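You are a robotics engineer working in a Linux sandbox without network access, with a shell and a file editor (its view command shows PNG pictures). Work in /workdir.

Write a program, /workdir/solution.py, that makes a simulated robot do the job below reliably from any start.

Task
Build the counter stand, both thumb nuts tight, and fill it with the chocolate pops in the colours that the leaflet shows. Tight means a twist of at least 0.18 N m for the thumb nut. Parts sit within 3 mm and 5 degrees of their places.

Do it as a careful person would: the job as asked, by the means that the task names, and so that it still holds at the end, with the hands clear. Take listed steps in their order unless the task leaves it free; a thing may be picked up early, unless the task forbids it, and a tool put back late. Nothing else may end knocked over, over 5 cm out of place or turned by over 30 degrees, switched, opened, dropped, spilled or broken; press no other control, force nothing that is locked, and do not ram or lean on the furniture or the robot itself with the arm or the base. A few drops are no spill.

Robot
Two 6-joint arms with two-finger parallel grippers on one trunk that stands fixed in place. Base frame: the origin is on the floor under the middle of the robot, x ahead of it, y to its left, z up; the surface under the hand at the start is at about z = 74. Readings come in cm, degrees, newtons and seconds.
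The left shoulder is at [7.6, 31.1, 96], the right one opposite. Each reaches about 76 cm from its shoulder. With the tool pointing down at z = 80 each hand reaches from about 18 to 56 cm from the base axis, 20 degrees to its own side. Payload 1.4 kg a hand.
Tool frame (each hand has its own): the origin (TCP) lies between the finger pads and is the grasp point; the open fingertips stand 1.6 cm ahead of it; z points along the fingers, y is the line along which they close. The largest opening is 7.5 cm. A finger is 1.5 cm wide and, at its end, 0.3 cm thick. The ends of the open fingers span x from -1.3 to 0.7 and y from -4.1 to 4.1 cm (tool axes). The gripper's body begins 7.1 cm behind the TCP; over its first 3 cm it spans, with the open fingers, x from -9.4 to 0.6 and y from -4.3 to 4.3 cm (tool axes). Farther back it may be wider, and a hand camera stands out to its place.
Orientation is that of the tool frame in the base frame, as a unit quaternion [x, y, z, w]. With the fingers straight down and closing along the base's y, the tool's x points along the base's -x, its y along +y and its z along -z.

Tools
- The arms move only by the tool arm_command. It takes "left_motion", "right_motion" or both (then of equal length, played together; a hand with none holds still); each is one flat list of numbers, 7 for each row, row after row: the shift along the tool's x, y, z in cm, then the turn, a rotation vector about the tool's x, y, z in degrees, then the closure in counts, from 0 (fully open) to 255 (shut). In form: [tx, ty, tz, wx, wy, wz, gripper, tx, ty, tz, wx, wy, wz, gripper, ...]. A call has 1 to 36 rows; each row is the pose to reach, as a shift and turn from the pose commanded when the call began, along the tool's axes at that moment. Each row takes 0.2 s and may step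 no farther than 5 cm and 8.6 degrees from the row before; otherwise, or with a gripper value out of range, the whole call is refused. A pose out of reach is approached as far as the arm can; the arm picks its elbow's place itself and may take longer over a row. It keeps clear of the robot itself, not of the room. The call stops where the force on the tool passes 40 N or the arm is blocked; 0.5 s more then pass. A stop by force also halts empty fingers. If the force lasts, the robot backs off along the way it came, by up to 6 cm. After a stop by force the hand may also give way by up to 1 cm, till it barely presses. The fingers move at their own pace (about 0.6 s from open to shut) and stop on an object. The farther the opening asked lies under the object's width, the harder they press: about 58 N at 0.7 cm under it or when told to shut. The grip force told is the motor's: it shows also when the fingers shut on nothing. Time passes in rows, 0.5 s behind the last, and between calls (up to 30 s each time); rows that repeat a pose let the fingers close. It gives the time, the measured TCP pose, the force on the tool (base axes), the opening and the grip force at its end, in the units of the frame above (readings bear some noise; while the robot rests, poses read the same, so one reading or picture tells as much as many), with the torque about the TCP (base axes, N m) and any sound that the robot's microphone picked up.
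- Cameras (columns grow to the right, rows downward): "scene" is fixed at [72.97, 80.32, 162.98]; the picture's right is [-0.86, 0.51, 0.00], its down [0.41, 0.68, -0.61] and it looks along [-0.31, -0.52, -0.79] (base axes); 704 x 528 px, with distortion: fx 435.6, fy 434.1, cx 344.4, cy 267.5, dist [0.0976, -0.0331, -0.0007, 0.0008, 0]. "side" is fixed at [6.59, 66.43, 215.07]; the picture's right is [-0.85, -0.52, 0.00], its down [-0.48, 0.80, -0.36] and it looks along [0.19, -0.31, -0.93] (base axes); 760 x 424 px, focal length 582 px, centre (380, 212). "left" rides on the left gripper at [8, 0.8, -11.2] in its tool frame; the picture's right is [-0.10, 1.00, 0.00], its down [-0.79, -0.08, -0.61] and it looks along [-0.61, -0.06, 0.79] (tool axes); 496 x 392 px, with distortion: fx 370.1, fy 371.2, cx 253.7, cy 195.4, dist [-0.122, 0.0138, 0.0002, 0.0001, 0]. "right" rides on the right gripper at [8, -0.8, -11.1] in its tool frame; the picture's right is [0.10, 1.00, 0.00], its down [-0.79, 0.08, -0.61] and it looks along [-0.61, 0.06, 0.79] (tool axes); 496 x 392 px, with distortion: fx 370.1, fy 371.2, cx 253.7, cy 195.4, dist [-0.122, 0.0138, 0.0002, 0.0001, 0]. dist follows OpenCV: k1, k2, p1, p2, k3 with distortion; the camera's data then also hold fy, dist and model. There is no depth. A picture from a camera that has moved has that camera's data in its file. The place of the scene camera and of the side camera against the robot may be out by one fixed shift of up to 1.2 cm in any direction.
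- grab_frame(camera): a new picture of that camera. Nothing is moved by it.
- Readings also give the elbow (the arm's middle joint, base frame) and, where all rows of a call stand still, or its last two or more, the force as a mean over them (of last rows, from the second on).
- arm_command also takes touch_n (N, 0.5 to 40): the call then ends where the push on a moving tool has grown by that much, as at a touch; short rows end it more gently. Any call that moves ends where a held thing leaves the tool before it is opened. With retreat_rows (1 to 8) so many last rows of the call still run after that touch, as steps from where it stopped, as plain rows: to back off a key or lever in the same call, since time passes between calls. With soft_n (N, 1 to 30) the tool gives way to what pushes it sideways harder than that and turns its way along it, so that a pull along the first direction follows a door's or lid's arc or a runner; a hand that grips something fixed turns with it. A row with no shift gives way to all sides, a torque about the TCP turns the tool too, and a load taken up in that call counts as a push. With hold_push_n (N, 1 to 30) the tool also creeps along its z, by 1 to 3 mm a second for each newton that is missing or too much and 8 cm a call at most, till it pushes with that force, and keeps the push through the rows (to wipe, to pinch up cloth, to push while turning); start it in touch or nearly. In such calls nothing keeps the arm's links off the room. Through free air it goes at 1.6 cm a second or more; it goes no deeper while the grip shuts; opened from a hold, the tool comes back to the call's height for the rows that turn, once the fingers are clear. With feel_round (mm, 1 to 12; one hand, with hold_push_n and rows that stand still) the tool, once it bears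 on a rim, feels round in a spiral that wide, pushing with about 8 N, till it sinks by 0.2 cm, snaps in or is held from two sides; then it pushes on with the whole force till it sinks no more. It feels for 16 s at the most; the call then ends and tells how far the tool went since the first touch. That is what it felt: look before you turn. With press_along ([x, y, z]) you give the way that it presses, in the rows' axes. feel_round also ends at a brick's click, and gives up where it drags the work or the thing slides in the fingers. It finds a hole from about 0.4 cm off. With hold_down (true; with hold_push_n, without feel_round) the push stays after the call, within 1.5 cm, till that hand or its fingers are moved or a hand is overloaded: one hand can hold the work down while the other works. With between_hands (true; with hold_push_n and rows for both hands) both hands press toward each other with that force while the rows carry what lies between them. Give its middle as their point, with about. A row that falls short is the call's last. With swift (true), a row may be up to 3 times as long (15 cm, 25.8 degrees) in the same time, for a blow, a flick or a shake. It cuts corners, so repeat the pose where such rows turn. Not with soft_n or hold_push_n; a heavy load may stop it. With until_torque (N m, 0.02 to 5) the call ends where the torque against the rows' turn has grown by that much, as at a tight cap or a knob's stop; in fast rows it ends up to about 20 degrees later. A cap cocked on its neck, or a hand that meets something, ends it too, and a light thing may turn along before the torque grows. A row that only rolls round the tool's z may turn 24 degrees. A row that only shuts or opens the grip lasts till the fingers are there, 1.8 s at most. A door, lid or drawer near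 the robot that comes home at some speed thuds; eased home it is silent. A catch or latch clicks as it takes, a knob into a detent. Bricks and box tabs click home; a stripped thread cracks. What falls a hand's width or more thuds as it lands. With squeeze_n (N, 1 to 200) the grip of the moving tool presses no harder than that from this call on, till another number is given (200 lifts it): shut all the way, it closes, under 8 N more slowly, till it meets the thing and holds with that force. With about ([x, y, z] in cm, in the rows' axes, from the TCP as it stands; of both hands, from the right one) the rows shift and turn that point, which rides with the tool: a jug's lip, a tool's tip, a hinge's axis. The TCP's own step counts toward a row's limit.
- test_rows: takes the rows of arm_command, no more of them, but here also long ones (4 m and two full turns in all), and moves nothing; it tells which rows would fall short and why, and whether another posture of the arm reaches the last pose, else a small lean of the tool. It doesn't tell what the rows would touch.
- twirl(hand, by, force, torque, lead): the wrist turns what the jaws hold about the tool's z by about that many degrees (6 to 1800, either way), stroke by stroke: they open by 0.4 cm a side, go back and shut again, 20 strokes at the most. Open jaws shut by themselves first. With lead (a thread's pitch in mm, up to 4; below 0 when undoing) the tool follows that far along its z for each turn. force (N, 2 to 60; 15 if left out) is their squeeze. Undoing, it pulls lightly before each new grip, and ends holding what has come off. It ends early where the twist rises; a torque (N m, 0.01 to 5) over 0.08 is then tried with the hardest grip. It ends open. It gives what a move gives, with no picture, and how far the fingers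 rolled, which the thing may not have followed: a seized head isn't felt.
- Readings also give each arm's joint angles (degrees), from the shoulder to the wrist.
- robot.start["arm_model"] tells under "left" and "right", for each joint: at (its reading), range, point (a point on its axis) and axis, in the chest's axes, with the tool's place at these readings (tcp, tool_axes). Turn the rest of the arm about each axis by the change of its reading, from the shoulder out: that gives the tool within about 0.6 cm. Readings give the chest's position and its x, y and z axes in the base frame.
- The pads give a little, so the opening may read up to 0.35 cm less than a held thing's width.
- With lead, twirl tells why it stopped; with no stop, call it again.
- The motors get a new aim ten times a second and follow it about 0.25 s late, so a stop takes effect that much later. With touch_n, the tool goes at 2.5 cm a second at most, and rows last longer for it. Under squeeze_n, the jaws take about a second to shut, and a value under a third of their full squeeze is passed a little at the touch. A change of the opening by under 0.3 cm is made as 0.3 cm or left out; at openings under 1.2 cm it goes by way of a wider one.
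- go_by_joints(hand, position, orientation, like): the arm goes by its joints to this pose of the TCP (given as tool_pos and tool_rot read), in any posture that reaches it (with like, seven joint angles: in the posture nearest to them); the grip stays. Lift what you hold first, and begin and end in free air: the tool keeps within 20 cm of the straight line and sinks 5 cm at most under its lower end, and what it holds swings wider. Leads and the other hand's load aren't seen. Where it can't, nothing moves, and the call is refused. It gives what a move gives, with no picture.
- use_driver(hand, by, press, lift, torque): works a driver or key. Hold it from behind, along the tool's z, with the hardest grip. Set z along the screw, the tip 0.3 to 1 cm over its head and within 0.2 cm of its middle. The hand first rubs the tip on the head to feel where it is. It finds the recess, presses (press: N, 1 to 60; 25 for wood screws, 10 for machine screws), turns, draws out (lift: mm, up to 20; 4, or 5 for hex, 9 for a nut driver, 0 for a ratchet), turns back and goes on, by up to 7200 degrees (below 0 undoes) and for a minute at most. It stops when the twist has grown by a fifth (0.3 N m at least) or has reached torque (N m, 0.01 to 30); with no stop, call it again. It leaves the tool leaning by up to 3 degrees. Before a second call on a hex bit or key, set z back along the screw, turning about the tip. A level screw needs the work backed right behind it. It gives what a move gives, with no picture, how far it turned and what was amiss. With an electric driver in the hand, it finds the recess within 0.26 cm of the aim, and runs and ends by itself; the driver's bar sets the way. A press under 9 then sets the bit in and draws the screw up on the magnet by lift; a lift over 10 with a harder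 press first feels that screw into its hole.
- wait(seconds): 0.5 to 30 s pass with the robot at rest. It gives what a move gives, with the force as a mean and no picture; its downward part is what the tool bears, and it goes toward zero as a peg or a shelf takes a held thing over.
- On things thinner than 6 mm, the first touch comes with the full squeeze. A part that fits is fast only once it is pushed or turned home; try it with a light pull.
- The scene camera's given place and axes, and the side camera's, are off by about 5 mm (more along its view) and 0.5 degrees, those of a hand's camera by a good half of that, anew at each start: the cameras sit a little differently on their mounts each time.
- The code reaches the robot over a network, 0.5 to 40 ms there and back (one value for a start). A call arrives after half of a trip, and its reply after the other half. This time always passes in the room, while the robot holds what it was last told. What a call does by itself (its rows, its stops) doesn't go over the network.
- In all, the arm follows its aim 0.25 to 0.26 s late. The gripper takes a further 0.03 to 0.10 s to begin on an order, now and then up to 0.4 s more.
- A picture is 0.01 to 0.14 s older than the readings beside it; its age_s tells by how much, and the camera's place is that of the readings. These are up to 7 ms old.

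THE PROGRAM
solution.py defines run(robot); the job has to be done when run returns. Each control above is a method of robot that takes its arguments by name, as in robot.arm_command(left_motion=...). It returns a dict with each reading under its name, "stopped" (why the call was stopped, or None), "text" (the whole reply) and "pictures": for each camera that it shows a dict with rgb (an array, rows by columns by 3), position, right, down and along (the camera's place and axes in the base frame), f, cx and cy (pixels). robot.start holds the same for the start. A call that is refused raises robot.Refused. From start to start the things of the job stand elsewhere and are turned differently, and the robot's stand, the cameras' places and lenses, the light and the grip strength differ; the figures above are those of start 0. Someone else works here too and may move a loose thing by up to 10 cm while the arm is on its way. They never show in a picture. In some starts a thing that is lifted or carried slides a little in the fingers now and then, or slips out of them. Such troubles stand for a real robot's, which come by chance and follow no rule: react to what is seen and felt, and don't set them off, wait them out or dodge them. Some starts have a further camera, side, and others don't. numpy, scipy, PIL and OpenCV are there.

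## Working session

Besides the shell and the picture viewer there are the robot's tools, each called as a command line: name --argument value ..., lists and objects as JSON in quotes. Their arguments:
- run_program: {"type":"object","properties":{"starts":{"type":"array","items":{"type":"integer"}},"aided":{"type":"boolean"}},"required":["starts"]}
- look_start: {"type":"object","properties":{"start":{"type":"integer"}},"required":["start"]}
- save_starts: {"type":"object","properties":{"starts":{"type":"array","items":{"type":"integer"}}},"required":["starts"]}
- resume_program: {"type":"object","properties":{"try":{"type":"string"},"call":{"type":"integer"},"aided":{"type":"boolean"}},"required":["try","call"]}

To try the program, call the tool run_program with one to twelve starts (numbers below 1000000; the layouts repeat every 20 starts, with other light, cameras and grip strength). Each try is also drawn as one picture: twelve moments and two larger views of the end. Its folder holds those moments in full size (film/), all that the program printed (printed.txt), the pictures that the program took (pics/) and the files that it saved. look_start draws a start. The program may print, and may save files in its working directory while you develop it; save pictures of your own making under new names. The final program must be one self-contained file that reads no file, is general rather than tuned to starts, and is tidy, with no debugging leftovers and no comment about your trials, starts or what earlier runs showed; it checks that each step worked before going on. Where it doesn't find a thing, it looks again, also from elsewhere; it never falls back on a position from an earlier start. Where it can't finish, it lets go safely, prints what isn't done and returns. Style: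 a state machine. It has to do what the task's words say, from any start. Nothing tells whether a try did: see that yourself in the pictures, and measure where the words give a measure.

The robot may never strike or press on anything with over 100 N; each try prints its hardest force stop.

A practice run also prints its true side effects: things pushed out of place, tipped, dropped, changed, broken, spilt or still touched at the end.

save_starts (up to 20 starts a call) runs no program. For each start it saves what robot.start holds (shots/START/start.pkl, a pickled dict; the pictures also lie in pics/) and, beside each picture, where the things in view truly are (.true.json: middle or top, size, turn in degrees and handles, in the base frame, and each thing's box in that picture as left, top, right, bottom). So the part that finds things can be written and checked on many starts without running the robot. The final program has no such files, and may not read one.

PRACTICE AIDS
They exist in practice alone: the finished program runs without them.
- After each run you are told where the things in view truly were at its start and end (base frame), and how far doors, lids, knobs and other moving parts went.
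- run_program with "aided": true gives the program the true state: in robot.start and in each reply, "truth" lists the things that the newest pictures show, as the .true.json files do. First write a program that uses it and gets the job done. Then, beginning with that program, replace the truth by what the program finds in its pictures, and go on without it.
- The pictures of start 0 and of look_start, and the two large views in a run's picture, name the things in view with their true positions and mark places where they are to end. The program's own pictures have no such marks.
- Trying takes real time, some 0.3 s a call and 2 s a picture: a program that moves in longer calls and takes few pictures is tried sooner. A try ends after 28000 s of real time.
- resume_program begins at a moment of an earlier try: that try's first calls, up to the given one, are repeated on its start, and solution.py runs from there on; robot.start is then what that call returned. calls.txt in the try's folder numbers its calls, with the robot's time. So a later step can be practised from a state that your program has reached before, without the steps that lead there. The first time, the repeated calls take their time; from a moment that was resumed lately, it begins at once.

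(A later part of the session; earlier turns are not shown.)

```bash
cd /workdir; cat src/p2.py src/p3.py
```

```text
# -------------------------------------------------------------------------------------- shapes

# A convex piece of a thing: the hull of its corners, grown by a radius; the colour of the piece;
# the colour against which its outline counts (None: any other); the spacing of outline samples.
Piece = namedtuple('Piece', 'corners radius colour ground spacing')


def box_corners(half_x, half_y, low, high, inset=0.0):
    return grid([inset - half_x, half_x - inset], [inset - half_y, half_y - inset], [low + inset, high - inset])


def tube_corners(x, y, radius, low, high):
    rim = heading(np.arange(0, 360, 15)) * radius * 1.005
    return np.vstack([rim + [x, y, low], rim + [x, y, high]])


# The stand's frame: origin on the table under its middle, x from the front sockets to the rods.
BASE_TOP, SOCKET, ROD_TOP = 2.1, 1.8, 9.4
PILLAR_HEIGHT, NUT_HEIGHT, SHELF_THICK = 5.0, 1.6, 1.0
SHELF_TOP = BASE_TOP + PILLAR_HEIGHT + SHELF_THICK
ROW_X, ROD_Y = 4.2, 12.5
BASE_ROW, SHELF_ROW = 5.4 * np.arange(2, -3, -1), 5.4 * np.arange(1.5, -2, -1)
BALL, STICK, STICK_RADIUS = 1.5, 7.4, 0.22

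BASE_SHAPE = [Piece(box_corners(7, 15, 0, BASE_TOP, 0.12), 0.12, 'wood', 'table', 0.5)] + [
    Piece(tube_corners(-ROW_X, y, 0.7, BASE_TOP, BASE_TOP + SOCKET), 0, 'brass', 'plain', 0.3) for y in BASE_ROW]
SHELF_SHAPE = [Piece(box_corners(2, 14.8, -SHELF_THICK / 2, SHELF_THICK / 2, 0.1), 0.1, 'wood', 'table', 0.5)] + [
    Piece(tube_corners(0, y, 0.7, SHELF_THICK / 2, SHELF_THICK / 2 + SOCKET), 0, 'brass', 'plain', 0.3)
    for y in SHELF_ROW]
PILLAR_SHAPE = [Piece(tube_corners(0, 0, 1.2, -PILLAR_HEIGHT / 2, PILLAR_HEIGHT / 2), 0, 'brown', None, 0.25)]
NUT_SHAPE = [Piece(tube_corners(0, 0, 1.4, -NUT_HEIGHT / 2, NUT_HEIGHT / 2), 0, 'metal', None, 0.2)]


def pop_shape(flavour):
    """A pop's frame has its origin in the ball and z pointing from the stick's tip to the ball."""
    return [Piece(np.zeros((1, 3)), BALL, flavour, None, 0.2),
            Piece(vec(0, 0, [-BALL - 0.5, STICK_RADIUS - STICK]), STICK_RADIUS, 'pale', None, 0.2)]


def finger_corners(side, gap):
    """A finger as three convex pieces, from its tip backward, in the tool's frame."""
    cuts = [(1.6, -0.57, 0.67, 0.28), (-1.4, -2.84, 0.78, 0.72), (-3.0, -4.1, 0.7, 1.3),
            (-5.4, -10.3, 0.7, 2.4), (-7.1, -10.3, 0.7, 2.4)]
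    rings = [grid([back, front], [side * gap / 2, side * (gap / 2 + thick)], [z]) for z, back, front, thick in cuts]
    return [np.vstack(rings[:2]), np.vstack(rings[1:3]), np.vstack(rings[2:])]


FINGERTIP_SHAPE = [Piece(finger_corners(side, 7.62)[0], 0, 'dark', None, 0.15) for side in (1, -1)]


def outline(piece, T, eye):
    """Points on the outline of a piece as seen from the eye, and the outward normals there."""
    corners = apply(T, piece.corners)
    view = along(eye, corners.mean(0) - eye)
    local = apply(inv(view), corners)
    if len(corners) == 1:
        count = int(2 * np.pi * piece.radius / piece.spacing)
        lean = min(piece.radius / local[0, 2], 0.9)
        normals = (heading(np.arange(count) * 360 / count) * np.sqrt(1 - lean ** 2) - lean * EZ) @ view[:3, :3].T
        return corners + piece.radius * normals, normals
    seen = 100 * local[:, :2] / np.maximum(local[:, 2:], 1)
    a = corners[cv2.convexHull(seen.astype(np.float32), returnPoints=False)[:, 0]]
    b = np.roll(a, -1, 0)
    counts = np.maximum(norm(b - a) // piece.spacing, 1).astype(int)
    side = np.repeat(np.arange(len(a)), counts)
    share = (np.arange(len(side)) - np.repeat(np.cumsum(counts) - counts, counts) + 0.5) / counts[side]
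    normals = unit(np.cross(b - eye, a - eye))[side]
    return a[side] + (b - a)[side] * share[:, None] + piece.radius * normals, normals


# ------------------------------------------------------------------------------------ pictures

def above(x, limit, width):
    return 0.5 + 0.5 * np.tanh((x - limit) / (2 * width))


def below(x, limit, width):
    return above(-x, -limit, width)


# How much a pixel looks like each material, from its redness, blueness and brightness: the logs
# of red over green, of blue over green and of the mean, each less that of the green table.
COLOURS = {
    'table': lambda r, b, v: below(r, .12, .02) * above(b, -.2, .04) * below(b, .12, .03) * above(v, -.85, .08),
    'wood': lambda r, b, v: above(r, .27, .03) * below(b, -.08, .03) * above(b, -.55, .06) * above(v, -.9, .1),
    'brass': lambda r, b, v: below(b, -.55, .06) * above(r, .1, .04),
    'metal': lambda r, b, v: below(b, -.3, .06) * above(r, .1, .04) * above(-b, r - .05, .05),
    'brown': lambda r, b, v: above(r, .32, .03) * below(b, .08, .03) * above(b, -.45, .05) * below(v, -.1, .08),
    'milk': lambda r, b, v: above(r, .3, .03) * below(b, .08, .03) * above(b, -.45, .05),
    'ruby': lambda r, b, v: above(r, .33, .03) * above(b, .06, .02),
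    'white': lambda r, b, v: above(r, .14, .02) * below(r, .36, .03) * above(b, -.17, .03) * above(v, -.45, .1),
    'pale': lambda r, b, v: above(r, .11, .02) * below(r, .33, .03) * above(b, -.08, .03) * above(v, -.35, .1),
    'dark': lambda r, b, v: above(r, .08, .03) * below(r, .33, .03) * above(b, -.08, .03) * below(v, -.35, .08),
}
COLOURS['plain'] = lambda *c: COLOURS['wood'](*c) + COLOURS['table'](*c)


def tones(rgb, blur=0.7):
    logs = np.log(cv2.GaussianBlur(rgb.astype(np.float32), (0, 0), blur) + 6)
    return np.dstack([logs[..., 0] - logs[..., 1], logs[..., 2] - logs[..., 1], logs.mean(-1)])


def sample(image, uv, outside=0):
    """The image at the given pixel places, of any shape."""
    places = np.asarray(uv, np.float32).reshape(-1, 2)
    padded = np.resize(places, (len(places) // 1024 + 1, 1024, 2))
    values = cv2.remap(image, padded, None, cv2.INTER_LINEAR, borderValue=outside)
    return values.reshape((-1,) + image.shape[2:])[:len(places)].reshape(uv.shape[:-1] + image.shape[2:])


class Lens:
    """The optics of a hand camera and the table's colour as it shows it."""

    def __init__(self, data):
        self.focal = np.array([data['f'], data.get('fy', data['f'])])
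        self.centre = np.array([data['cx'], data['cy']])
        self.distortion = np.array(data.get('dist', np.zeros(5)), float)
        self.size = np.array(data['rgb'].shape[1::-1])
        self.table_tones = []

    def project(self, local):
        n = np.clip(local[..., :2] / np.maximum(local[..., 2:], 0.5), -1.3, 1.3)
        x, y, r = n[..., 0], n[..., 1], (n * n).sum(-1)
        k1, k2, p1, p2, k3 = self.distortion
        skew = vec(2 * p1 * x * y + p2 * (r + 2 * x * x), p1 * (r + 2 * y * y) + 2 * p2 * x * y)
        return (n * (1 + r * (k1 + r * (k2 + r * k3)))[..., None] + skew) * self.focal + self.centre

    def rays(self, uv):
        n = (np.asarray(uv, float) - self.centre) / self.focal
        for _ in range(6):
            n = n + (uv - self.project(vec(n[..., 0], n[..., 1], 1))) / self.focal
        return unit(vec(n[..., 0], n[..., 1], 1))

    def learn_table(self, rgb):
        red, blue, value = np.moveaxis(tones(rgb, 1.5)[::3, ::3], -1, 0)
        green = (red < -0.08) & (red > -0.6) & (blue > -0.45) & (blue < 0.15) & (value > 4.1)
        if green.mean() > 0.08 and len(self.table_tones) < 15:
            self.table_tones.append([np.median(c[green]) for c in (red, blue, value)])

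    @property
    def table(self):
        return np.median(self.table_tones or [[-0.2, -0.1, 4.8]], 0).astype(np.float32)


@lru_cache(maxsize=32)
def open_view(lens, hand, gap):
    """The pixels that a hand's own gripper leaves free."""
    free = np.ones(lens.size[::-1], np.uint8)
    rail = grid([-9.4, 0.6], [-4.5, 4.5], [-10.1, -6.6])
    for corners in finger_corners(1, gap) + finger_corners(-1, gap) + [rail]:
        uv = lens.project(apply(inv(camera_mount(hand)), corners))
        cv2.fillConvexPoly(free, cv2.convexHull(uv.astype(np.int32)), 0)
    return cv2.erode(free, np.ones((15, 15), np.uint8), borderValue=1).astype(np.float32)


class Picture:
    """A picture of a hand camera, with the camera's pose and the doubt about that pose."""

    def __init__(self, rgb, lens, hand, q, gap, camera, doubt):
        self.rgb, self.lens, self.hand, self.q, self.gap = rgb, lens, hand, q, gap
        self.camera, self.doubt, self.maps = camera, doubt, {}
        self.free = open_view(lens, hand, round(gap, 1))
        self.blockers, self.on_stand = np.zeros((0, 4)), None

    @property
    def eye(self):
        return self.camera[:3, 3]

    def colour(self, name):
        if name not in self.maps:
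            if 'tones' not in self.maps:
                self.maps['tones'] = tones(self.rgb) - self.lens.table
            self.maps[name] = COLOURS[name](*np.moveaxis(self.maps['tones'], -1, 0)).astype(np.float32)
        return self.maps[name]

    def project(self, points):
        return self.lens.project((points - self.eye) @ self.camera[:3, :3])

    def rays(self, uv):
        return self.lens.rays(uv) @ self.camera[:3, :3].T

    def at_height(self, uv, z):
        rays = self.rays(uv)
        return self.eye + rays * ((z - self.eye[2]) / np.minimum(rays[..., 2], -1e-3))[..., None]

    def sees(self, points):
        """Which points lie in the picture, neither behind the own gripper nor behind the other arm."""
        ahead = (points - self.eye) @ self.camera[:3, 2] > 3
        return ahead & (sample(self.free, self.project(points)) > 0.9) & ~hidden(self.eye, points, self.blockers)


def hidden(eye, points, spheres):
    """Which lines of sight from the eye to the points pass through one of the spheres."""
    ray = (points - eye)[..., None, :]
    centres = spheres[:, :3] - np.asarray(eye)[..., None, :]
    share = (centres * ray).sum(-1) / (ray * ray).sum(-1)
    return ((share > 0) & (share < 1) & (norm(centres - share[..., None] * ray) < spheres[:, 3])).any(-1)


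# ----------------------------------------------------------------------------- outline fitting

Edges = namedtuple('Edges', 'points normals scale offset found piece')
Fit = namedtuple('Fit', 'pose doubt support')
EDGE_NOISE, EDGE_BIAS = 0.6, 0.4


def find_edges(picture, shape, T, reach, vote=False):
    """For each visible outline point of a shape, how many pixels outward its edge is seen.

    With vote, the points first agree on one shift of the whole outline.
    """
    steps = np.arange(-reach - 3, reach + 3.01, 0.5)
    inner = np.arange(6, len(steps) - 6)
    rows = []
    for index, piece in enumerate(shape):
        points, normals = outline(piece, T, picture.eye)
        shown = picture.sees(points)
        points, normals = points[shown], normals[shown]
        uv = picture.project(points)
        ahead = (picture.project(points + 0.02 * normals) - uv) / 0.02
        line = uv[:, None] + unit(ahead)[:, None] * steps[:, None]
        inside = sample(picture.colour(piece.colour), line)
        ground = sample(picture.colour(piece.ground), line) if piece.ground else 1 - 0.8 * inside
        rgb = sample(picture.rgb, line).astype(float)
        match = (inside[:, inner - 3] + inside[:, inner - 4]) * (ground[:, inner + 3] + ground[:, inner + 4]) / 4
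        contrast = norm(rgb[:, inner + 2] - rgb[:, inner - 2])
        rows.append((points, normals, ahead, rgb, match, contrast, np.full(len(points), index)))
    points, normals, ahead, rgb, match, contrast, piece = (np.concatenate(column) for column in zip(*rows))
    score = match * contrast / (contrast + 30)
    each, expected, width = np.arange(len(points)), np.zeros(len(points)), 2.0 * reach
    if vote and len(points):
        shifts = grid(*[np.arange(-reach, reach + 1)] * 2)
        offsets = shifts[norm(shifts) <= reach] @ unit(ahead).T
        votes = ndimage.maximum_filter1d(score, 5, axis=1)[each, np.rint(2 * (offsets + reach)).astype(int)]
        expected, width = offsets[np.argmax(votes.sum(1) * (1 - 0.2 * np.mean(offsets ** 2, 1) / reach ** 2))], 4.0
    best = np.argmax(score * np.exp(-((steps[inner] - expected[:, None]) / width) ** 2), 1)
    window = rgb[each[:, None], inner[best, None] + np.arange(-4, 5)]
    step = window[:, 0] - window[:, -1]
    share = np.einsum('nkc,nc->nk', window[:, 1:-1] - window[:, -1:], step) / ((step ** 2).sum(1)[:, None] + 1e-6)
    offset = steps[inner[best]] + 0.5 * (np.clip(share, -0.2, 1.2).sum(1) - 3.5)
    found = (match[each, best] > 0.2) & (contrast[each, best] > 9)
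    return Edges(points, normals, norm(ahead), offset, found, piece)


def edge_slopes(edges, origin):
    """Pixels by which each edge moves outward per unit of a twist of the thing about origin."""
    turn = np.radians(np.cross(edges.points - origin, edges.normals))
    return np.hstack([turn, edges.normals]) * edges.scale[:, None]


def edge_equations(edges, slopes, slack, tolerance, guess):
    """Normal equations for the first six unknowns; the others, with covariance slack, drop out."""
    J = np.hstack([slopes, edges.piece[:, None] == 0, edges.piece[:, None] > 0])
    prior = np.zeros((J.shape[1],) * 2)
    prior[6:-2, 6:-2], prior[-2:, -2:] = np.linalg.inv(slack), np.eye(2) / EDGE_BIAS ** 2
    rest, miss = np.zeros(J.shape[1] - 6), edges.offset - J[:, :6] @ guess
    for soft in (2 * tolerance, tolerance, tolerance):
        weight = edges.found / (1 + ((miss - J[:, 6:] @ rest) / soft) ** 2) / EDGE_NOISE ** 2
        H, g = J.T @ (J * weight[:, None]) + prior, J.T @ (weight * edges.offset)
        rest = np.linalg.solve(H[6:, 6:], g[6:] - H[6:, :6] @ guess)
    gain = H[:6, 6:] @ np.linalg.inv(H[6:, 6:])
    agree = edges.found & (np.abs(miss - J[:, 6:] @ rest) < 1.2)
    return H[:6, :6] - gain @ H[6:, :6], g[:6] - gain @ g[6:], agree


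def narrowing(reach):
    return [int(np.ceil(max(reach * share, 3))) for share in (1, 0.6, 0.3, 0.15, 0)]


def fit_thing(pictures, shape, T, doubt, reach=8):
    """The pose of a shape, near T with the covariance doubt, that best explains the pictures.

    The support holds, per picture and piece, the numbers of agreeing and of visible outline points.
    """
    start, prior = T, np.linalg.inv(doubt)
    for round_, pixels in enumerate(narrowing(reach)):
        found = [find_edges(p, shape, T, pixels, vote=round_ == 0) for p in pictures]
        slopes = [np.hstack([edge_slopes(e, T[:3, 3]), edge_slopes(e, p.eye)]) for e, p in zip(found, pictures)]
        step = np.zeros(6)
        for tolerance in (pixels, pixels / 2, pixels / 4):
            parts = [edge_equations(e, J, p.doubt, tolerance, step) for e, J, p in zip(found, slopes, pictures)]
            H = prior + sum(part[0] for part in parts)
            step = np.linalg.solve(H, prior @ twist_to(T, start) + sum(part[1] for part in parts))
        T = twisted(T, step)
    support = [[np.bincount(e.piece, part[2], len(shape)), np.bincount(e.piece, minlength=len(shape))]
               for e, part in zip(found, parts)]
    return Fit(T, np.linalg.inv(H), np.array(support, float).transpose(0, 2, 1))


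def fit_camera(picture, shape, T, reach):
    """Moves a picture's camera so that a shape at T fits it.

    Gives the pose that the edges alone ask for, its information matrix and the agreement of each edge.
    """
    start, prior = picture.camera, np.linalg.inv(picture.doubt)
    for round_, pixels in enumerate(narrowing(reach)):
        edges = find_edges(picture, shape, T, pixels, vote=round_ == 0)
        step = np.zeros(6)
        for tolerance in (pixels, pixels / 2, pixels / 4):
            H, g, agree = edge_equations(edges, -edge_slopes(edges, picture.eye), np.zeros((0, 0)), tolerance, step)
            step = np.linalg.solve(H + prior, g + prior @ twist_to(picture.camera, start))
        last, picture.camera = picture.camera, twisted(picture.camera, step)
    picture.doubt = np.linalg.inv(H + prior)
    loose = np.linalg.inv(spread([3] * 3, [1.5] * 3))
    return twisted(last, np.linalg.solve(H + loose, g + loose @ step)), H, agree


# ------------------------------------------------------------------------------ finding things

class Overhead:
    """A grid over a part of the table, onto which pictures are laid as if seen from above."""

    def __init__(self, low, high, step=0.4):
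        self.x, self.y, self.step = np.arange(low[0], high[0], step), np.arange(low[1], high[1], step), step

    @classmethod
    def around(cls, point, radius, step=0.4):
        return cls(point[:2] - radius, point[:2] + radius, step)

    def points(self, height):
        return vec(self.x[:, None], self.y, TABLE + height)

    def lay(self, pictures, paint, height):
        """The mean of paint(picture) in the plane at that height, and how much each cell was seen."""
        points = self.points(height).astype(np.float32)
        total, seen = 0, np.zeros(points.shape[:2], np.float32)
        for picture in pictures:
            local = (points - picture.eye.astype(np.float32)) @ picture.camera[:3, :3].astype(np.float32)
            inside = (np.abs(local[..., :2]) < 0.85 * local[..., 2:]).all(-1) & (local[..., 2] < 80)
            uv, weight = np.full(seen.shape + (2,), -9, np.float32), np.zeros_like(seen)
            uv[inside] = picture.lens.project(local[inside])
            weight[inside] = np.minimum(40 / norm(local[inside]), 1.3) ** 2
            weight *= cv2.remap(picture.free, uv, None, cv2.INTER_NEAREST)
            total = total + np.atleast_3d(cv2.remap(paint(picture), uv, None, cv2.INTER_LINEAR)) * weight[..., None]
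            seen += weight
        return total / (seen[..., None] + 1e-3), seen

    def stencil(self, pattern, size, yaw=0.0):
        """A pattern(x, y) on cells of this grid, turned by yaw."""
        steps = np.arange(-int(size / self.step), int(size / self.step) + 1) * self.step
        local = vec(steps[:, None], steps, 0) @ rot(yaw * EZ)
        return pattern(local[..., 0], local[..., 1]).astype(np.float32)

    def match(self, evidence, pattern, size, yaws):
        """Where a pattern of ones and minus ones fits evidence between -1 and 1 best, and how well."""
        best = (-1, None)
        for yaw in yaws:
            stencil = self.stencil(pattern, size, yaw)
            for sign in (1, -1):
                stencil[sign * stencil > 0] /= 2 * (sign * stencil > 0).sum()
            scores = cv2.filter2D(evidence.astype(np.float32), -1, stencil, borderType=cv2.BORDER_CONSTANT)
            i, j = np.unravel_index(scores.argmax(), scores.shape)
            best = max(best, (scores[i, j], flat(self.x[i], self.y[j], yaw)), key=lambda found: found[0])
        return best


def rectangle(half_x, half_y, rim=1.6):
    def pattern(x, y):
        out = np.maximum(np.abs(x) - half_x, np.abs(y) - half_y)
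        return 1.0 * (out < -0.2) - ((out > 0.4) & (out < rim))
    return pattern


def woodwork(picture):
    return np.maximum(picture.colour('wood'), picture.colour('brass'))


def match_stand(pictures, view, yaws=np.arange(-90, 90, 4)):
    """The pose of the stand's base, to about a centimetre, and how well it matches."""
    wood, seen = view.lay(pictures, woodwork, BASE_TOP)
    score, T = view.match((2 * wood[..., 0] - 1) * (seen > 0.1), rectangle(7, 15, 2.5), 20, yaws)

    def brass_in_front(T):
        strip = apply(T, grid(np.arange(-6.5, -1.5, 0.3), np.arange(-13, 13, 0.3), [BASE_TOP + SOCKET / 2]))
        return sum(sample(p.colour('brass') * p.free, p.project(strip)).sum() for p in pictures)

    return score, max(T, T @ pose(rot(180 * EZ)), key=brass_in_front)


def aim_at_base(picture, stand, reach=90):
    """The picture's camera, turned so that the base at the given pose covers the wood that it shows."""
    area = np.zeros(np.add(picture.free.shape, 2 * reach), np.float32)
    rim = picture.project(outline(BASE_SHAPE[0], stand, picture.eye)[0])
    cv2.fillPoly(area, [(rim + reach).astype(np.int32)], 1)
    scores = cv2.matchTemplate(area, (2 * woodwork(picture) - 1) * picture.free, cv2.TM_CCORR)
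    right, down = np.degrees((reach - np.array(cv2.minMaxLoc(scores)[3])) / picture.lens.focal)
    return picture.camera @ pose(rot([down, -right, 0]))
```

```bash
cd /workdir; cat src/p4.py src/p6.py
```

```text
# ---------------------------------------------------------------------------- room and clearance

# A box or, if round, a cylinder about z, with half sizes and grown by a radius.
Solid = namedtuple('Solid', 'pose half radius round')
FAR = 3.0


def block(T, half_x, half_y, low, high):
    return Solid(T @ pose(p=[0, 0, (low + high) / 2]), np.array([half_x, half_y, (high - low) / 2]), 0, False)


def post(T, x, y, radius, low, high):
    return Solid(T @ pose(p=[x, y, (low + high) / 2]), np.array([radius, radius, (high - low) / 2]), 0, True)


def globe(centre, radius):
    return Solid(pose(p=centre), np.zeros(3), radius, False)


def clearance(spheres, solids, floor=TABLE):
    """The least distance, up to FAR, of each set of spheres (..., n, 4) from the solids and the table."""
    rows = spheres.reshape(-1, 4)
    least = np.minimum(rows[:, 2] - rows[:, 3] - floor, FAR)
    low, high = rows[:, :3].T - rows[:, 3] - FAR, rows[:, :3].T + rows[:, 3] + FAR
    lowest, highest = low.min(1, initial=np.inf), high.max(1, initial=-np.inf)
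    for solid in solids:
        centre, extent = solid.pose[:3, 3], np.abs(solid.pose[:3, :3]) @ solid.half + solid.radius
        if (centre + extent < lowest).any() or (centre - extent > highest).any():
            continue
        near = np.flatnonzero(low[2] < centre[2] + extent[2])
        for axis in (1, 0):
            near = near[(low[axis, near] < centre[axis] + extent[axis]) & (high[axis, near] > centre[axis] - extent[axis])]
        local = np.abs((rows[near, :3] - centre) @ solid.pose[:3, :3])
        out = vec(norm(local[:, :2]), local[:, 2]) - solid.half[1:] if solid.round else local - solid.half
        distance = norm(np.maximum(out, 0)) + np.minimum(out.max(1), 0) - solid.radius - rows[near, 3]
        least[near] = np.minimum(least[near], distance)
    return least.reshape(spheres.shape[:-1]).min(-1)


def in_sight(eyes, points, solids, spare=0.2):
    """Which eyes (n x 3) have a free line to which points (m x 3)."""
    steps = np.array([0.8, 1.3, 1.9, 2.6, 3.4, 4.3, 5.3, 6.4, 7.6, 9, 10.5, 12, 14, 16, 18, 20, 23, 26])
    lines = eyes[:, None] - points
    probes = points[:, None] + unit(lines)[:, :, None] * np.minimum(steps, norm(lines)[..., None])[..., None]
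    return clearance(np.concatenate([probes, np.full(probes.shape[:-1] + (1,), spare)], -1), solids, 0) > 0


def place_spheres(T, spheres):
    centres = apply(T, spheres[:, :3])
    return np.concatenate([centres, np.broadcast_to(spheres[:, 3:], centres.shape[:-1] + (1,))], -1)


def finger_spheres(gap):
    rows = [(1.44, 0.16, -0.5, 0.52, 3), (0.8, 0.21, -0.95, 0.5, 3), (0, 0.27, -1.5, 0.45, 4),
            (-1, 0.35, -2.2, 0.4, 4), (-2.2, 0.52, -2.9, 0.2, 4), (-3.6, 0.8, -4.6, -0.1, 4), (-5.9, 1.2, -9.2, -0.4, 6)]
    return np.vstack([vec(np.linspace(back, front, count), side * (gap / 2 + radius), z, radius)
                      for z, radius, back, front, count in rows for side in (1, -1)])


PALM_SPHERES = np.vstack([
    grid(np.linspace(-8.3, -0.5, 4), np.linspace(-3.3, 3.3, 4), [-8.2], [1.4]),
    vec(-4.4, 0, [-11, -14, -17], 3.2), [[-8, 0, -10, 2.2]], vec([0.5, 2.2, 3.9, 5.6], 0, -12, 0.9)])
ROBOT_BODY = [block(flat(-2, 0), 18, 46, 6, 16), post(flat(-8, 0), 0, 0, 5, 0, 75), block(flat(-2, 0), 14, 14, 55, 80)]


def hand_spheres(hand, gap):
    camera = np.append(apply(camera_mount(hand), [0, 0, -1]), 1.8)
    return np.vstack([finger_spheres(gap), PALM_SPHERES, camera])


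def link_spheres(hand, q):
    """Spheres over the upper arm (the first four), the forearm and the wrist."""
    frames = joint_frames(hand, q)
    return np.concatenate([
        place_spheres(frames[1], vec(0, 0, [0, 8, 16, 24], 4.8)),
        place_spheres(frames[2], vec([3, 9, 15, 20, 24.5], 0, 6, 4.2)),
        place_spheres(frames[3], vec([4, 7.4, 7.4], 0, [3, 4.5, 0], [3.5, 3.8, 3.5]))], -2)


# ------------------------------------------------------------------------------ driving the arms

OPEN, SHUT = 7.5, 0.4
PARKED = {hand: np.array([55.0 * SIDE[hand], -25, 15, 65, 0, 0]) for hand in HANDS}


def closure(gap):
    """The gripper count that leaves this opening."""
    return int(np.clip(round(253 - gap / 0.0301), 0, 255)) if 0 < gap < OPEN else 255 * (gap <= 0)


def straight(A, B, step=0.5):
    """Poses on the straight way from A to B, both included."""
    twist = twist_to(A, B)
    count = int(max(norm(twist[3:]), norm(twist[:3]) / 3) / step) + 2
    return twisted(A, np.linspace(0, 1, count)[:, None] * twist)


def joint_line(stops, step=2.5):
    parts = [np.linspace(a, b, int(np.abs(b - a).max() / step) + 2)[1:] for a, b in zip(stops, stops[1:])]
    return np.vstack([stops[0]] + parts)


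def effort(a, b):
    """About how many seconds it takes from one posture to another."""
    return norm((b - a) * [1.3, 1.2, 1.2, 0.8, 1, 1]) / 45


class Rig:
    """The two arms and their cameras, spoken to in true poses."""

    def __init__(self, robot):
        self.robot, self.reply, self.calibration = robot, robot.start, Calibration()
        self.aim = {hand: self.read_pose(hand) for hand in HANDS}
        self.grip = {hand: closure(self.gap(hand) + 0.1) for hand in HANDS}
        self.load = {hand: np.zeros((0, 4)) for hand in HANDS}
        self.lenses = {}

    def read_pose(self, hand):
        return pose(Rotation.from_quat(self.reply[hand + '_tool_rot']).as_matrix(), self.reply[hand + '_tool_pos'])

    def q(self, hand):
        return inverse(hand, self.read_pose(hand))[0]

    def tool(self, hand):
        return self.calibration.tool(hand, self.q(hand))

    def gap(self, hand):
        return self.reply[hand + '_finger_gap']

    def spheres(self, hand, q=None, gap=None, load=None):
        """Spheres over an arm and what it holds; by default as it stands now."""
        q = self.q(hand) if q is None else q
        own = [hand_spheres(hand, self.gap(hand) if gap is None else gap), self.load[hand] if load is None else load]
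        return np.concatenate([link_spheres(hand, q), place_spheres(self.calibration.tool(hand, q), np.vstack(own))], -2)

    def arm_solids(self, hand, spare=1.5):
        """An arm as an obstacle to the other one."""
        coarse = np.vstack([vec([0, -1.5, -2, -7, -2, -7], [0, 0, 3, 3, -3, -3], [0, -3, -7, -7, -7, -7], 3.5),
                            [[-4.4, 0, -13, 4], [8.5, 0, -12, 2], [3.5, 0, -12, 2]], self.load[hand]])
        spheres = np.vstack([link_spheres(hand, self.q(hand)), place_spheres(self.tool(hand), coarse)])
        return [globe(s[:3], s[3] + spare) for s in spheres]

    def room(self, hand, q, solids, gap=None, load=None):
        """The clearance of postures from the solids, the robot's body and the own upper arm."""
        spheres = self.spheres(hand, q, gap, load)
        own = norm(spheres[..., :3, None, :3] - spheres[..., None, 12:, :3]) - 5.5 - spheres[..., None, 12:, 3]
        return np.minimum(clearance(spheres[..., 2:, :], solids + ROBOT_BODY), own.min((-1, -2)))

    def send(self, hand, poses, **options):
        """Plays poses, as the arm reads them, one in each row. Tells whether all were played."""
        for first in range(0, len(poses), 36):
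            batch = poses[first:first + 36]
            steps = inv(self.aim[hand]) @ batch
            rows = np.column_stack([steps[:, :3, 3], rotvec(steps[:, :3, :3]), np.full(len(batch), self.grip[hand])])
            self.reply = self.robot.arm_command(**{hand + '_motion': rows.ravel().tolist()}, **options)
            self.aim[hand] = batch[-1]
            if self.reply['stopped']:
                self.aim[hand] = self.read_pose(hand)
                return False
        return True

    def follow(self, hand, path, pace=1.0, **options):
        """Moves through a dense path of postures at a share of the top speed, easing in and out."""
        poses = np.concatenate([self.aim[hand][None], forward(hand, path)])
        twists = twist_to(poses[:-1], poses[1:])
        spans = np.maximum(norm(twists[:, 3:]) / 4.6, norm(twists[:, :3]) / 8) + 1e-9
        marks = np.append(0, np.cumsum(spans))
        rows = max(int(np.ceil(marks[-1] / pace + 1.2)), 2)
        speed = np.minimum(1, 0.45 * np.minimum(np.arange(rows) + 1, rows - np.arange(rows)))
        if speed.sum() * pace < marks[-1]:
            speed = np.insert(speed, rows // 2, 1)
        wanted = np.cumsum(speed) / speed.sum() * marks[-1]
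        at = np.minimum(np.searchsorted(marks, wanted) - 1, len(spans) - 1)
        return self.send(hand, twisted(poses[at], twists[at] * ((wanted - marks[at]) / spans[at])[:, None]), **options)

    def resync(self, hand):
        """In free air, takes the arm's aim to be where the arm is."""
        self.aim[hand] = self.read_pose(hand)

    def aimed(self, hand):
        """The true pose that the arm is aiming at."""
        return self.calibration.tool(hand, inverse(hand, self.aim[hand])[0])

    def trace(self, hand, poses, pace=0.4, **options):
        return self.follow(hand, self.calibration.joints(hand, poses)[0], pace, **options)

    def slide(self, hand, T, pace=0.4, **options):
        """Moves the aim in a straight line to the true pose T."""
        return self.trace(hand, straight(self.aimed(hand), T)[1:], pace, **options)

    def settle(self, hand, T, points, tolerance, tries=8):
        """In free air, nudges the arm until the given points of the tool lie as they do at T."""
        for attempt in range(tries + 1):
            now = self.tool(hand)
            miss = norm((apply(now, points) - apply(T, points)) * [1, 1, 0.4]).max()
            if miss < tolerance or attempt == tries:
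                return miss
            self.resync(hand)
            self.slide(hand, twisted(now, twist_to(now, T) * (1 if attempt == 0 else 0.7)), 0.3)

    def set_gap(self, hand, gap, squeeze=200):
        self.grip[hand] = closure(gap)
        self.send(hand, self.aim[hand][None], squeeze_n=squeeze)
        return self.gap(hand)

    def route(self, hand, goal, solids):
        """A dense free path of postures from the present one to the goal, or None."""
        start = self.q(hand)
        ends = self.room(hand, np.array([start, goal]), solids)

        def raised(q):
            T = self.calibration.tool(hand, q)
            inward = unit((shoulder(hand) - T[:3, 3]) * [1, 1, 0])
            shifts = np.array([up * EZ + back * inward for up in (4, 9, 16) for back in (0, 4, 10)])
            options, margin = self.calibration.joints(hand, shifted(T, shifts))
            return [[]] + [[option] for option in options[margin > 0]]

        middles = RNG.uniform([-25, -35, -35, 0, -30, -30], [25, 25, 35, 85, 30, 30], (12, 6))
        middles[:, [0, 5]] += (start + goal)[[0, 5]] / 2
        middles = [[]] + [[q] for q in np.clip(middles, JOINT_LOW + 3, JOINT_HIGH - 3)]
        routes = [[start] + a + m + b + [goal] for a in raised(start) for m in middles for b in raised(goal)]
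        routes.sort(key=lambda stops: sum(effort(a, b) + 0.2 for a, b in zip(stops, stops[1:])))
        tips, known = self.calibration.tool(hand, np.array([start, goal]))[:, :3, 3], {}

        def spare(a, b):
            """The least clearance on a leg, apart from what is owed to the tightness of the ends."""
            key = a.tobytes() + b.tobytes()
            if key not in known:
                path = joint_line([a, b], 1.8)
                room = self.room(hand, path, solids)
                away = norm(self.calibration.tool(hand, path)[:, None, :3, 3] - tips)
                known[key] = room[room < (ends - 0.15 + 0.2 * away).min(1)].min(initial=FAR)
            return known[key]

        for needed in (1.8, 0.7):
            for stops in routes:
                if all(spare(a, b) > needed for a, b in zip(stops, stops[1:])):
                    return joint_line(stops)
        return None

    def travel(self, hand, goal, solids, pace=1.0):
        """Goes to a posture through free air; the other arm makes way if it has to."""
        other = OTHER[hand]
        blocked = clearance(self.spheres(hand, goal), self.arm_solids(other), 0) < 0.5
        path = None if blocked else self.route(hand, goal, solids + self.arm_solids(other))
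        if path is None and not len(self.load[other]) and effort(self.q(other), PARKED[other]) > 0.2:
            self.go_along(other, self.route(other, PARKED[other], solids + self.arm_solids(hand)))
            path = self.route(hand, goal, solids + self.arm_solids(other))
        self.go_along(hand, path, pace)

    def go_along(self, hand, path, pace=1.0):
        if path is None:
            raise Setback('no free way for the %s arm' % hand)
        self.resync(hand)
        if not self.follow(hand, path[1:], pace):
            raise Setback('the %s arm was stopped: %s' % (hand, self.reply['stopped']))

    def picture(self, hand):
        data = self.robot.grab_frame(camera=hand)['pictures'][hand]
        lens = self.lenses.setdefault(hand, Lens(data))
        lens.learn_table(data['rgb'])
        q, model = self.q(hand), self.calibration
        picture = Picture(data['rgb'], lens, hand, q, self.gap(hand), model.camera(hand, q), model.camera_doubt(hand, q))
        picture.blockers = self.spheres(OTHER[hand], load=np.zeros((0, 4)))
        return picture

    def viewpoints(self, hand, target, near, far, lowest=25, count=3000):
        """Random postures in which the camera has the target in the free top of its picture."""
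        rise = np.arcsin(RNG.uniform(np.sin(np.radians(lowest)), 1, count))
        back = heading(RNG.uniform(0, 360, count)) * np.cos(rise)[:, None] + EZ * np.sin(rise)[:, None]
        cameras = along(target + back * RNG.uniform(near, far, (count, 1)), -back, RNG.normal(size=(count, 3)))
        cameras = cameras @ pose(rot(vec(RNG.uniform(-17, -11, count), RNG.uniform(-10, 10, count), 0)))
        q, margin = self.calibration.joints(hand, cameras @ inv(self.calibration.lens(hand)))
        easy = (margin > 4) & (np.abs(q[:, 0]) < 78)
        return q[easy], cameras[easy]


# ------------------------------------------------------------------------------------ the scene

class Scene:
    """What is known of the table, and the looking that it takes to know it."""

    def __init__(self, rig):
        self.rig, self.calibration = rig, rig.calibration
        self.pictures = []

    @property
    def stand(self):
        return self.calibration.stand

    def unexplored(self):
        """Solids that fill all the room that things not yet found may take."""
        front = self.stand[0, 3] + 14 if self.calibration.places else 50
        return [block(flat(60, 20), 60, 100, 0, 12), block(flat(front, 20) @ pose(rot(30 * EY), 20 * EX), 20, 100, 0, 32)]

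    def look(self, hand):
        picture = self.rig.picture(hand)
        if self.calibration.places:
            self.register(picture)
        return picture

    def register(self, picture):
        """Fits a picture to the base of the stand, which also improves the calibration."""
        stand, camera, doubt = self.stand, picture.camera, picture.doubt
        sigma = np.sqrt(np.diag(doubt))
        reach = 3 + 14 * norm(sigma[:3]) + 28 * norm(sigma[3:])
        unsure = reach > 22
        if unsure:
            picture.camera = aim_at_base(picture, stand)
        seen, weight, agree = fit_camera(picture, BASE_SHAPE, stand, min(reach, 22))
        ends = picture.sees(apply(stand, grid([-5, 0, 5], [-16, 16], [1]))).reshape(3, 2).any(0).all()
        if agree.sum() < 50 or agree.mean() < 0.45 or unsure and not (ends and agree.mean() > 0.65):
            picture.camera, picture.doubt = camera, doubt
            return False
        picture.on_stand = inv(stand) @ picture.camera
        self.calibration.add_sight(picture.hand, picture.q, seen, weight)
        picture.camera = self.stand @ picture.on_stand
        return True

    def look_from(self, hand, postures, merits, solids):
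        """Goes to the best of the postures that is free, and looks."""
        ranked = postures[np.argsort(-merits)]
        for first in range(0, len(ranked), 50):
            batch = ranked[first:first + 50]
            for posture in batch[self.rig.room(hand, batch, solids) > 1.5][:1]:
                self.rig.travel(hand, posture, solids)
                return self.look(hand)
        raise Setback('no place to look from')

    def measure_fingers(self, hand):
        """Learns from the open fingertips how the camera sits on the hand."""
        self.rig.set_gap(hand, OPEN)
        picture = self.rig.picture(hand)
        picture.camera, picture.doubt = camera_mount(hand), spread(Calibration.SIGMA[19:])
        picture.free, picture.blockers = np.ones_like(picture.free), picture.blockers[:0]
        seen, weight, agree = fit_camera(picture, FINGERTIP_SHAPE, np.eye(4), 20)
        if agree.mean() > 0.45:
            weight = weight @ np.linalg.inv(np.eye(6) + spread([0.1] * 3, [0.05] * 3) @ weight)
            self.calibration.finger_sights[hand].append((twist_to(camera_mount(hand), seen), weight))
        self.rig.set_gap(hand, SHUT)

    def base_views(self, hand, T, near):
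        """Postures that look at a base at T, with merits for seeing all of it from above."""
        postures, cameras = self.rig.viewpoints(hand, apply(T, 2 * EZ), near, 48, 40)
        whole = self.share_in_view(hand, cameras, apply(T, grid([-9, 0, 9], [-18, -6, 6, 18], [2]))).mean(1)
        return postures, whole + unit(cameras[:, :3, 3] - T[:3, 3])[:, 2]

    def find_stand(self):
        """Looks over the table until one picture shows the base well."""
        guess = flat(46, 20)
        for attempt in range(12):
            hand = min(HANDS, key=lambda h: norm(shoulder(h) - guess[:3, 3]))
            postures, merits = self.base_views(hand, guess, 40)
            picture = self.look_from(hand, postures, 10 * merits - effort(self.rig.q(hand), postures), self.unexplored())
            score, T = match_stand([picture], Overhead([15, -50], [85, 90], 0.5))
            if score > 0.65:
                self.calibration.places.append(np.array([T[0, 3], T[1, 3], bearing(T[:3, 0])]))
                if self.register(picture):
                    return
                self.calibration.places.pop()
            guess = T if score > 0.3 and attempt % 3 != 2 else flat(*RNG.uniform([36, -15], [54, 55]))
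        raise Setback('the base of the stand was not found')

    def share_in_view(self, hand, cameras, points):
        """Which points each camera pose would have in the free part of its picture."""
        lens, local = self.rig.lenses[hand], apply(inv(cameras), points)
        return (sample(open_view(lens, hand, round(self.rig.gap(hand), 1)), lens.project(local)) > 0.9) & (local[..., 2] > 5)

    def calibrate(self, hand, count=6):
        """Views of the base from postures that differ widely."""
        for _ in range(count + 6):
            done = [s.q for s in self.calibration.sights if s.hand == hand]
            if len(done) >= count:
                return
            postures, merits = self.base_views(hand, self.stand, 27 if len(done) > 1 else 38)
            novelty = np.min([norm((postures - q) * [0, 1, 1, 1, 1, 0.6]) for q in done], 0) if done else 0
            merits = novelty - 14 * effort(self.rig.q(hand), postures) + (50 if len(done) > 1 else 200) * merits
            self.pictures.append(self.look_from(hand, postures, merits, self.unexplored()))
        raise Setback('the %s camera could not make out the base' % hand)

    def cells(self):
        """Points all over the part of the table that the arms can reach."""
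        cells = grid(np.arange(-22, 31, 3), np.arange(-60, 61, 3), [TABLE + 1.5]) + self.stand[:3, 3] * [1, 1, 0]
        return cells[np.min([norm((cells - shoulder(hand))[:, :2]) for hand in HANDS], 0) < 76]

    def sweep(self, cells, solids, pictures, times=2):
        """Takes more pictures until the cells have been seen well so many times."""
        def shown(hand, cameras):
            lines = cameras[:, None, :3, 3] - cells
            return self.share_in_view(hand, cameras, cells) & (norm(lines) < 58) & (unit(lines)[..., 2] > 0.55)

        need = times - sum((shown(p.hand, p.camera[None])[0] for p in pictures), np.zeros(len(cells)))
        for _ in range(30):
            if (need > 0).mean() < 0.01:
                return
            options = []
            for hand in HANDS:
                targets = cells[RNG.choice(np.flatnonzero(need > 0), 1500)]
                postures, cameras = self.rig.viewpoints(hand, targets, 30, 50, 40, 1500)
                free = self.rig.room(hand, postures, solids) > 1.5
                gains = shown(hand, cameras[free]) @ np.clip(need, 0, 2)
                options.append((hand, postures[free], gains / (3 + effort(self.rig.q(hand), postures[free]))))
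            hand, postures, merits = max(options, key=lambda option: option[2].max(initial=0))
            if merits.max(initial=0) < 0.002 * len(cells):
                return
            pictures.append(self.look_from(hand, postures, merits, solids))
            need -= shown(hand, pictures[-1].camera[None])[0]
```

```bash
cd /workdir; for f in build.sh dbg.py x6.py x5.py x4.py lib.py sv.py fake.py replay.py truth.py; do echo "--- $f"; cat dev/$f; done; ls runs; ls shots/0 shots/0/pics
```

```text
--- build.sh
#!/bin/bash
cd /workdir; cat src/p[0-9].py > solution.py
for f in "$@"; do cat dev/$f.py >> solution.py; done
python -m py_compile solution.py && wc -l solution.py
--- dbg.py

# ---- development harness
import pickle,time,traceback
np.set_printoptions(precision=2,suppress=True,linewidth=220)
cv2.setNumThreads(1)
class Recorder:
    def __init__(s,robot):
        s._r=robot;s.start=robot.start;s.Refused=robot.Refused;s.log=[('start',{},robot.start)];s.n=0;s.truth={};s.clock=robot.start.get('clock',0);s.take(robot.start)
    def take(s,r):
        s.clock=r.get('clock',s.clock)
        if r.get('truth'): s.last_truth=r['truth']
    def __getattr__(s,name):
        f=getattr(s._r,name)
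        def call(**k):
            r=f(**k);s.n+=1;s.take(r);d=dict(r)
            if d.get('pictures'): d['pictures']={c:{**p,'rgb':cv2.imencode('.png',p['rgb'])[1]} for c,p in d['pictures'].items()}
            s.log.append((name,k,d))
            if r.get('stopped'): say('STOP',r['stopped'])
            if any(w in r.get('text','').lower() for w in('sound','hear','thud','click','crack')): say('TEXT',[l for l in r['text'].splitlines() if any(w in l.lower() for w in('sound','hear','thud','click','crack'))])
            return r
        return call
REC=None
def say(*a):
    with open('dbg.txt','a') as f: print('[%d %.0fs]'%(REC.n,REC.clock),*[('%.2f'%x if isinstance(x,float) else x) for x in a],file=f)
def overlay(p,items,name,centre=None,Z=2):
    im=cv2.cvtColor(np.clip((p.rgb/255.)**.8*255,0,255).astype(np.uint8),cv2.COLOR_RGB2BGR);im=cv2.resize(im,None,fx=Z,fy=Z,interpolation=cv2.INTER_CUBIC)
    for shape,T,col in items:
        for piece in shape:
            P,N=outline(piece,T,p.eye)
            for u in p.project(P[p.sees(P)])[::2]: cv2.circle(im,tuple(int(v) for v in((u+.5)*Z-.5)*16),12,col,-1,cv2.LINE_AA,4)
    cv2.imwrite('d%04d_%s.jpg'%(REC.n,name),im,[1,88])
def harness(robot,body):
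    global REC
    REC=Recorder(robot);t=time.process_time()
    try: body(REC)
    except Exception: say(traceback.format_exc());print(traceback.format_exc()[-700:])
    finally:
        say('END cpu',time.process_time()-t);pickle.dump(REC.log,open('log.pkl','wb'))
--- x6.py
def dump_pics(P): return [dict(rgb=cv2.imencode('.png',p.rgb)[1],hand=p.hand,q=p.q,gap=p.gap,camera=p.camera,doubt=p.doubt,blockers=p.blockers,on_stand=p.on_stand) for p in P]
_fc=fit_camera
def fit_camera(p,shape,T,reach):
    C=p.camera;r=_fc(p,shape,T,reach);say('cam',p.hand,'reach %d'%reach,r[2].sum(),len(r[2]),twist_to(C,p.camera));return r
_ms=match_stand
def match_stand(*a):
    r=_ms(*a);say('match',float(r[0]),r[1][:2,3],float(bearing(r[1][:3,0])));return r
def body(robot):
    g=Rig(robot);sc=Scene(g)
    for h in HANDS: sc.measure_fingers(h)
    sc.find_stand()
    for h in HANDS: sc.calibrate(h)
    say('sweep');sc.sweep(sc.cells(),sc.unexplored(),sc.pictures)
    c=g.calibration;T=[]
    for n,k,r in REC.log:
        for t in r.get('truth') or []:
            if not any(t['name']==u['name'] and norm(np.subtract(t['centre'],u['centre']))<.5 for u in T): T.append(t)
    pickle.dump(dict(pics=dump_pics(sc.pictures),errors=c.errors,doubt=c.doubt,places=c.places,sights=[tuple(s) for s in c.sights],fs=c.finger_sights,lens={h:g.lenses[h].__dict__ for h in HANDS},truth=T),open('survey.pkl','wb'))
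    print(len(sc.pictures),'pictures',c.places)
def run(robot): harness(robot,body)
--- x5.py
def body(robot):
    try: say('read',len(open('/workdir/dev/x5.py').read()))
    except Exception as e: say('no read',e)
    g=Rig(robot);calibrate(g);h='left';S=g.calibration.stand;W=stand_solids(S);D=[]
    pickle.dump((REC.n,g.calibration.errors,g.calibration.places),open('cal.pkl','wb'))
    pt=np.array([[0,0,6.]])
    for mode,(gain,rows) in enumerate([(1,1),(.5,1),(.7,3),(1,4)]):
        for k in range(5):
            T=along([40+RNG.uniform(-5,8),20+RNG.uniform(-8,8),92],[RNG.uniform(0,.7),RNG.uniform(-.3,.3),-1],[-1,RNG.uniform(-1,1),0])
            g.travel(h,g.calibration.joints(h,T)[0],W);o=[];qs=[g.calibration.joints(h,T)[0]]
            for i in range(7):
                now=g.tool(h);o.append(norm((apply(now,pt)-apply(T,pt))[0,:2])*10);qs.append(g.q(h))
                A=g.aimed(h);B=twisted(A,twist_to(now,T)*gain)
                g.send(h,forward(h,g.calibration.joints(h,twisted(A,twist_to(A,B)*np.minimum(1,(np.arange(rows)[:,None]+1.)/max(rows-1,1))))[0]))
            d=[]
            for i in range(4):
                g.slide(h,shifted(g.aimed(h),-.4*EZ),.3);d.append((apply(g.tool(h),pt)-apply(T,pt))[0]*10)
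            say(mode,np.round(o,1),'desc',np.round(d,1).tolist());D.append(qs)
    pickle.dump(D,open('servo.pkl','wb'))
def run(robot): harness(robot,body)
--- x4.py
def stand_solids(S):
    return [block(S,7,15,0,BASE_TOP)]+[post(S,-ROW_X,y,.7,0,3.9) for y in BASE_ROW]+[post(S,ROW_X,y,.4,0,ROD_TOP) for y in(-ROD_Y,ROD_Y)]
def look(g,h):
    p=g.picture(h);c=g.calibration;sd=np.sqrt(np.diag(p.doubt));reach=min(45,3+2.5*(norm(sd[:3])*6.5+norm(sd[3:])*13));C0,D0=p.camera,p.doubt
    C,H,ag=fit_camera(p,BASE_SHAPE,c.stand,reach);say('look',h,ag.sum(),len(ag),twist_to(C0,p.camera))
    if ag.sum()>50 and ag.mean()>.45:
        S=c.stand;c.add_sight(h,p.q,C,H);p.camera=c.stand@inv(S)@p.camera
    else: p.camera,p.doubt=C0,D0
    return p
def calibrate(g,n=6):
    t=[t for t in REC.last_truth if t['name']=='stand base'][0];c=g.calibration;c.places.append(np.array([*t['centre'][:2],t['yaw']+90.]))
    W=[block(flat(50,20),60,90,0,12),block(flat(t['centre'][0]+38,20),20,90,0,30)]
    for h in HANDS:
        p=g.picture(h);p.camera,p.doubt,p.free,p.blockers=camera_mount(h),spread([.22]*3,[.26]*3),np.ones_like(p.free),np.zeros((0,4))
        C,H,ag=fit_camera(p,FINGERTIP_SHAPE,np.eye(4),16);say('fingers',ag.mean(),twist_to(camera_mount(h),p.camera))
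        c.finger_sights[h].append((twist_to(camera_mount(h),C),H@np.linalg.inv(np.eye(6)+spread([.1]*3,[.05]*3)@H)))
        g.set_gap(h,1.0);done=[]
        for k in range(n):
            q,C=g.viewpoints(h,apply(c.stand,[0,0,2]),26,40,45,1500);ok=g.room(h,q,W)>1;q=q[ok]
            s=-effort(g.q(h),q)*12+(np.min([norm((q-d)*[0,1,1,1,1,.6]) for d in done],0) if done else 0)
            best=q[np.argmax(s)];done.append(best);g.travel(h,best,W);p=look(g,h)
            if k==0: overlay(p,[(BASE_SHAPE,c.stand,(0,0,255))],'cal');cv2.imwrite('free%s.png'%h,p.rgb[...,::-1]*(.5+.5*p.free[...,None]))
        g.travel(h,PARKED[h],W)
    say(c.places,c.errors)
--- lib.py
import glob,os,sys,pickle
os.environ['OMP_NUM_THREADS']=os.environ['OPENBLAS_NUM_THREADS']='1'
for _f in sorted(glob.glob('/workdir/src/p[0-9].py')): exec(compile(open(_f).read(),_f,'exec'))
from mont import mont
import truth
np.set_printoptions(precision=2,suppress=True,linewidth=200)
cv2.setNumThreads(1)
def bgr(p,Z=1,g=.8):
    im=cv2.cvtColor(np.clip((p.rgb/255.)**g*255,0,255).astype(np.uint8),cv2.COLOR_RGB2BGR)
    return cv2.resize(im,None,fx=Z,fy=Z,interpolation=cv2.INTER_CUBIC)
def dots(im,uv,col,Z=1,r=1):
    for u in np.reshape(uv,(-1,2)): cv2.circle(im,tuple(int(v) for v in ((u+.5)*Z-.5)*16),r*12,col,-1,cv2.LINE_AA,4)
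def draw(im,p,shape,T,Z=1,col=(0,0,255)):
    for piece in shape:
        P,N=outline(piece,T,p.eye);s=p.sees(P);dots(im,p.project(P[s]),col,Z);dots(im,p.project(P[~s]),(255,0,255),Z)
def rd(r,h): return pose(Rotation.from_quat(r[h+'_tool_rot']).as_matrix(),r[h+'_tool_pos'])
--- sv.py
from lib import *
class G: pass
def survey(run):
    d=pickle.load(open(glob.glob('/workdir/runs/%s/survey.pkl'%run)[0],'rb'));c=Calibration();c.errors,c.doubt,c.places,c.finger_sights=d['errors'],d['doubt'],d['places'],d['fs'];c.sights=[c.Sight(*s) for s in d['sights']]
    g=G();g.calibration=c;g.lenses={}
    for h in HANDS: g.lenses[h]=l=Lens.__new__(Lens);l.__dict__=d['lens'][h]
    sc=Scene(g)
    for p in d['pics']:
        P=Picture(cv2.imdecode(p['rgb'],1),g.lenses[p['hand']],p['hand'],p['q'],p['gap'],p['camera'],p['doubt']);P.blockers=p['blockers'];P.on_stand=p['on_stand'];sc.pictures.append(P)
        if P.on_stand is not None: P.camera=c.stand@P.on_stand
        else: P.camera,P.doubt=c.camera(P.hand,P.q),c.camera_doubt(P.hand,P.q)
    sc.truth=d['truth'];return sc
--- fake.py
from lib import *
class Fake:
    Refused=RuntimeError
    def __init__(s,k):
        s.start=truth.start(k);s.start['truth']=truth.things(k);s.r=dict(s.start);s.T={h:rd(s.r,h) for h in HANDS}
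    def arm_command(s,**k):
        for h in HANDS:
            if h+'_motion' in k:
                R=np.array(k[h+'_motion']).reshape(-1,7);P=np.concatenate([np.eye(4)[None],pose(rot(R[:,3:6]),R[:,:3])]);d=twist_to(P[:-1],P[1:])
                assert len(R)<=36 and norm(d[:,:3]).max()<8.6 and norm(d[:,3:]).max()<5,d
                s.T[h]=s.T[h]@P[-1];s.r=dict(s.r);s.r[h+'_tool_pos']=s.T[h][:3,3];s.r[h+'_tool_rot']=Rotation.from_matrix(s.T[h][:3,:3]).as_quat();s.r[h+'_finger_gap']=max(0,min(7.5,7.62-.0301*R[-1,6]));s.r['clock']+=.5+.2*len(R)
        s.r['stopped']=None;s.r['pictures']={};return s.r
    def grab_frame(s,camera): return {'pictures':{camera:s.start['pictures'][camera]}}
if __name__=='__main__':
    os.makedirs('/tmp/f',exist_ok=True);os.chdir('/tmp/f');os.system('rm -f /tmp/f/*');import solution_ as S;S.run(Fake(int(sys.argv[1])))
--- replay.py
from lib import *
class Diverged(BaseException): pass
class Replay:
    Refused=RuntimeError
    def __init__(s,run,strict=True): s.L=pickle.load(open('/workdir/runs/%s/log.pkl'%run,'rb'));s.start=s.L[0][2];s.i=0;s.strict=strict
    def __getattr__(s,name):
        def call(**k):
            s.i+=1
            if s.i>=len(s.L): raise Diverged('end of log')
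            n,k0,r=s.L[s.i]
            if n!=name or set(k)!=set(k0) or s.strict and any(np.shape(k[a])!=np.shape(k0[a]) or (not isinstance(k[a],str) and not np.allclose(k[a],k0[a],atol=.02)) for a in k): raise Diverged('call %d differs'%s.i)
            r=dict(r)
            if r.get('pictures'): r['pictures']={c:{**p,'rgb':cv2.imdecode(p['rgb'],1)} for c,p in r['pictures'].items()}
            return r
        return call
def load(run,edit=None):
    import types
    src=open('/workdir/runs/%s/solution.py'%run).read()
    if edit: src=edit(src)
    m=types.ModuleType('sol');sys.modules['sol']=m;exec(compile(src,'/workdir/runs/%s/solution.py'%run,'exec'),m.__dict__)
    os.makedirs('/tmp/f',exist_ok=True);os.chdir('/tmp/f');os.system('rm -f /tmp/f/*');return m
--- truth.py
import json,glob,pickle,numpy as np
def things(s):
    T=[]
    for f in sorted(glob.glob(f'/workdir/shots/{s}/pics/*.true.json')):
        for t in json.load(open(f))['things']:
            if not any(t['name']==u['name'] and t['centre']==u['centre'] for u in T): T.append(t)
    return T
def start(s): return pickle.load(open(f'/workdir/shots/{s}/start.pkl','rb'))
002_start4
003_start0
004_start15
004_start19
004_start24
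004_start4
005_start4
006_start0
007_start11
007_start5
007_start9
shots/0:
pics
start.pkl

shots/0/pics:
000_left.json
000_left.png
000_left.true.json
000_right.json
000_right.png
000_right.true.json
000_scene.json
000_scene.png
000_scene.true.json
000_side.json
000_side.png
000_side.true.json
```

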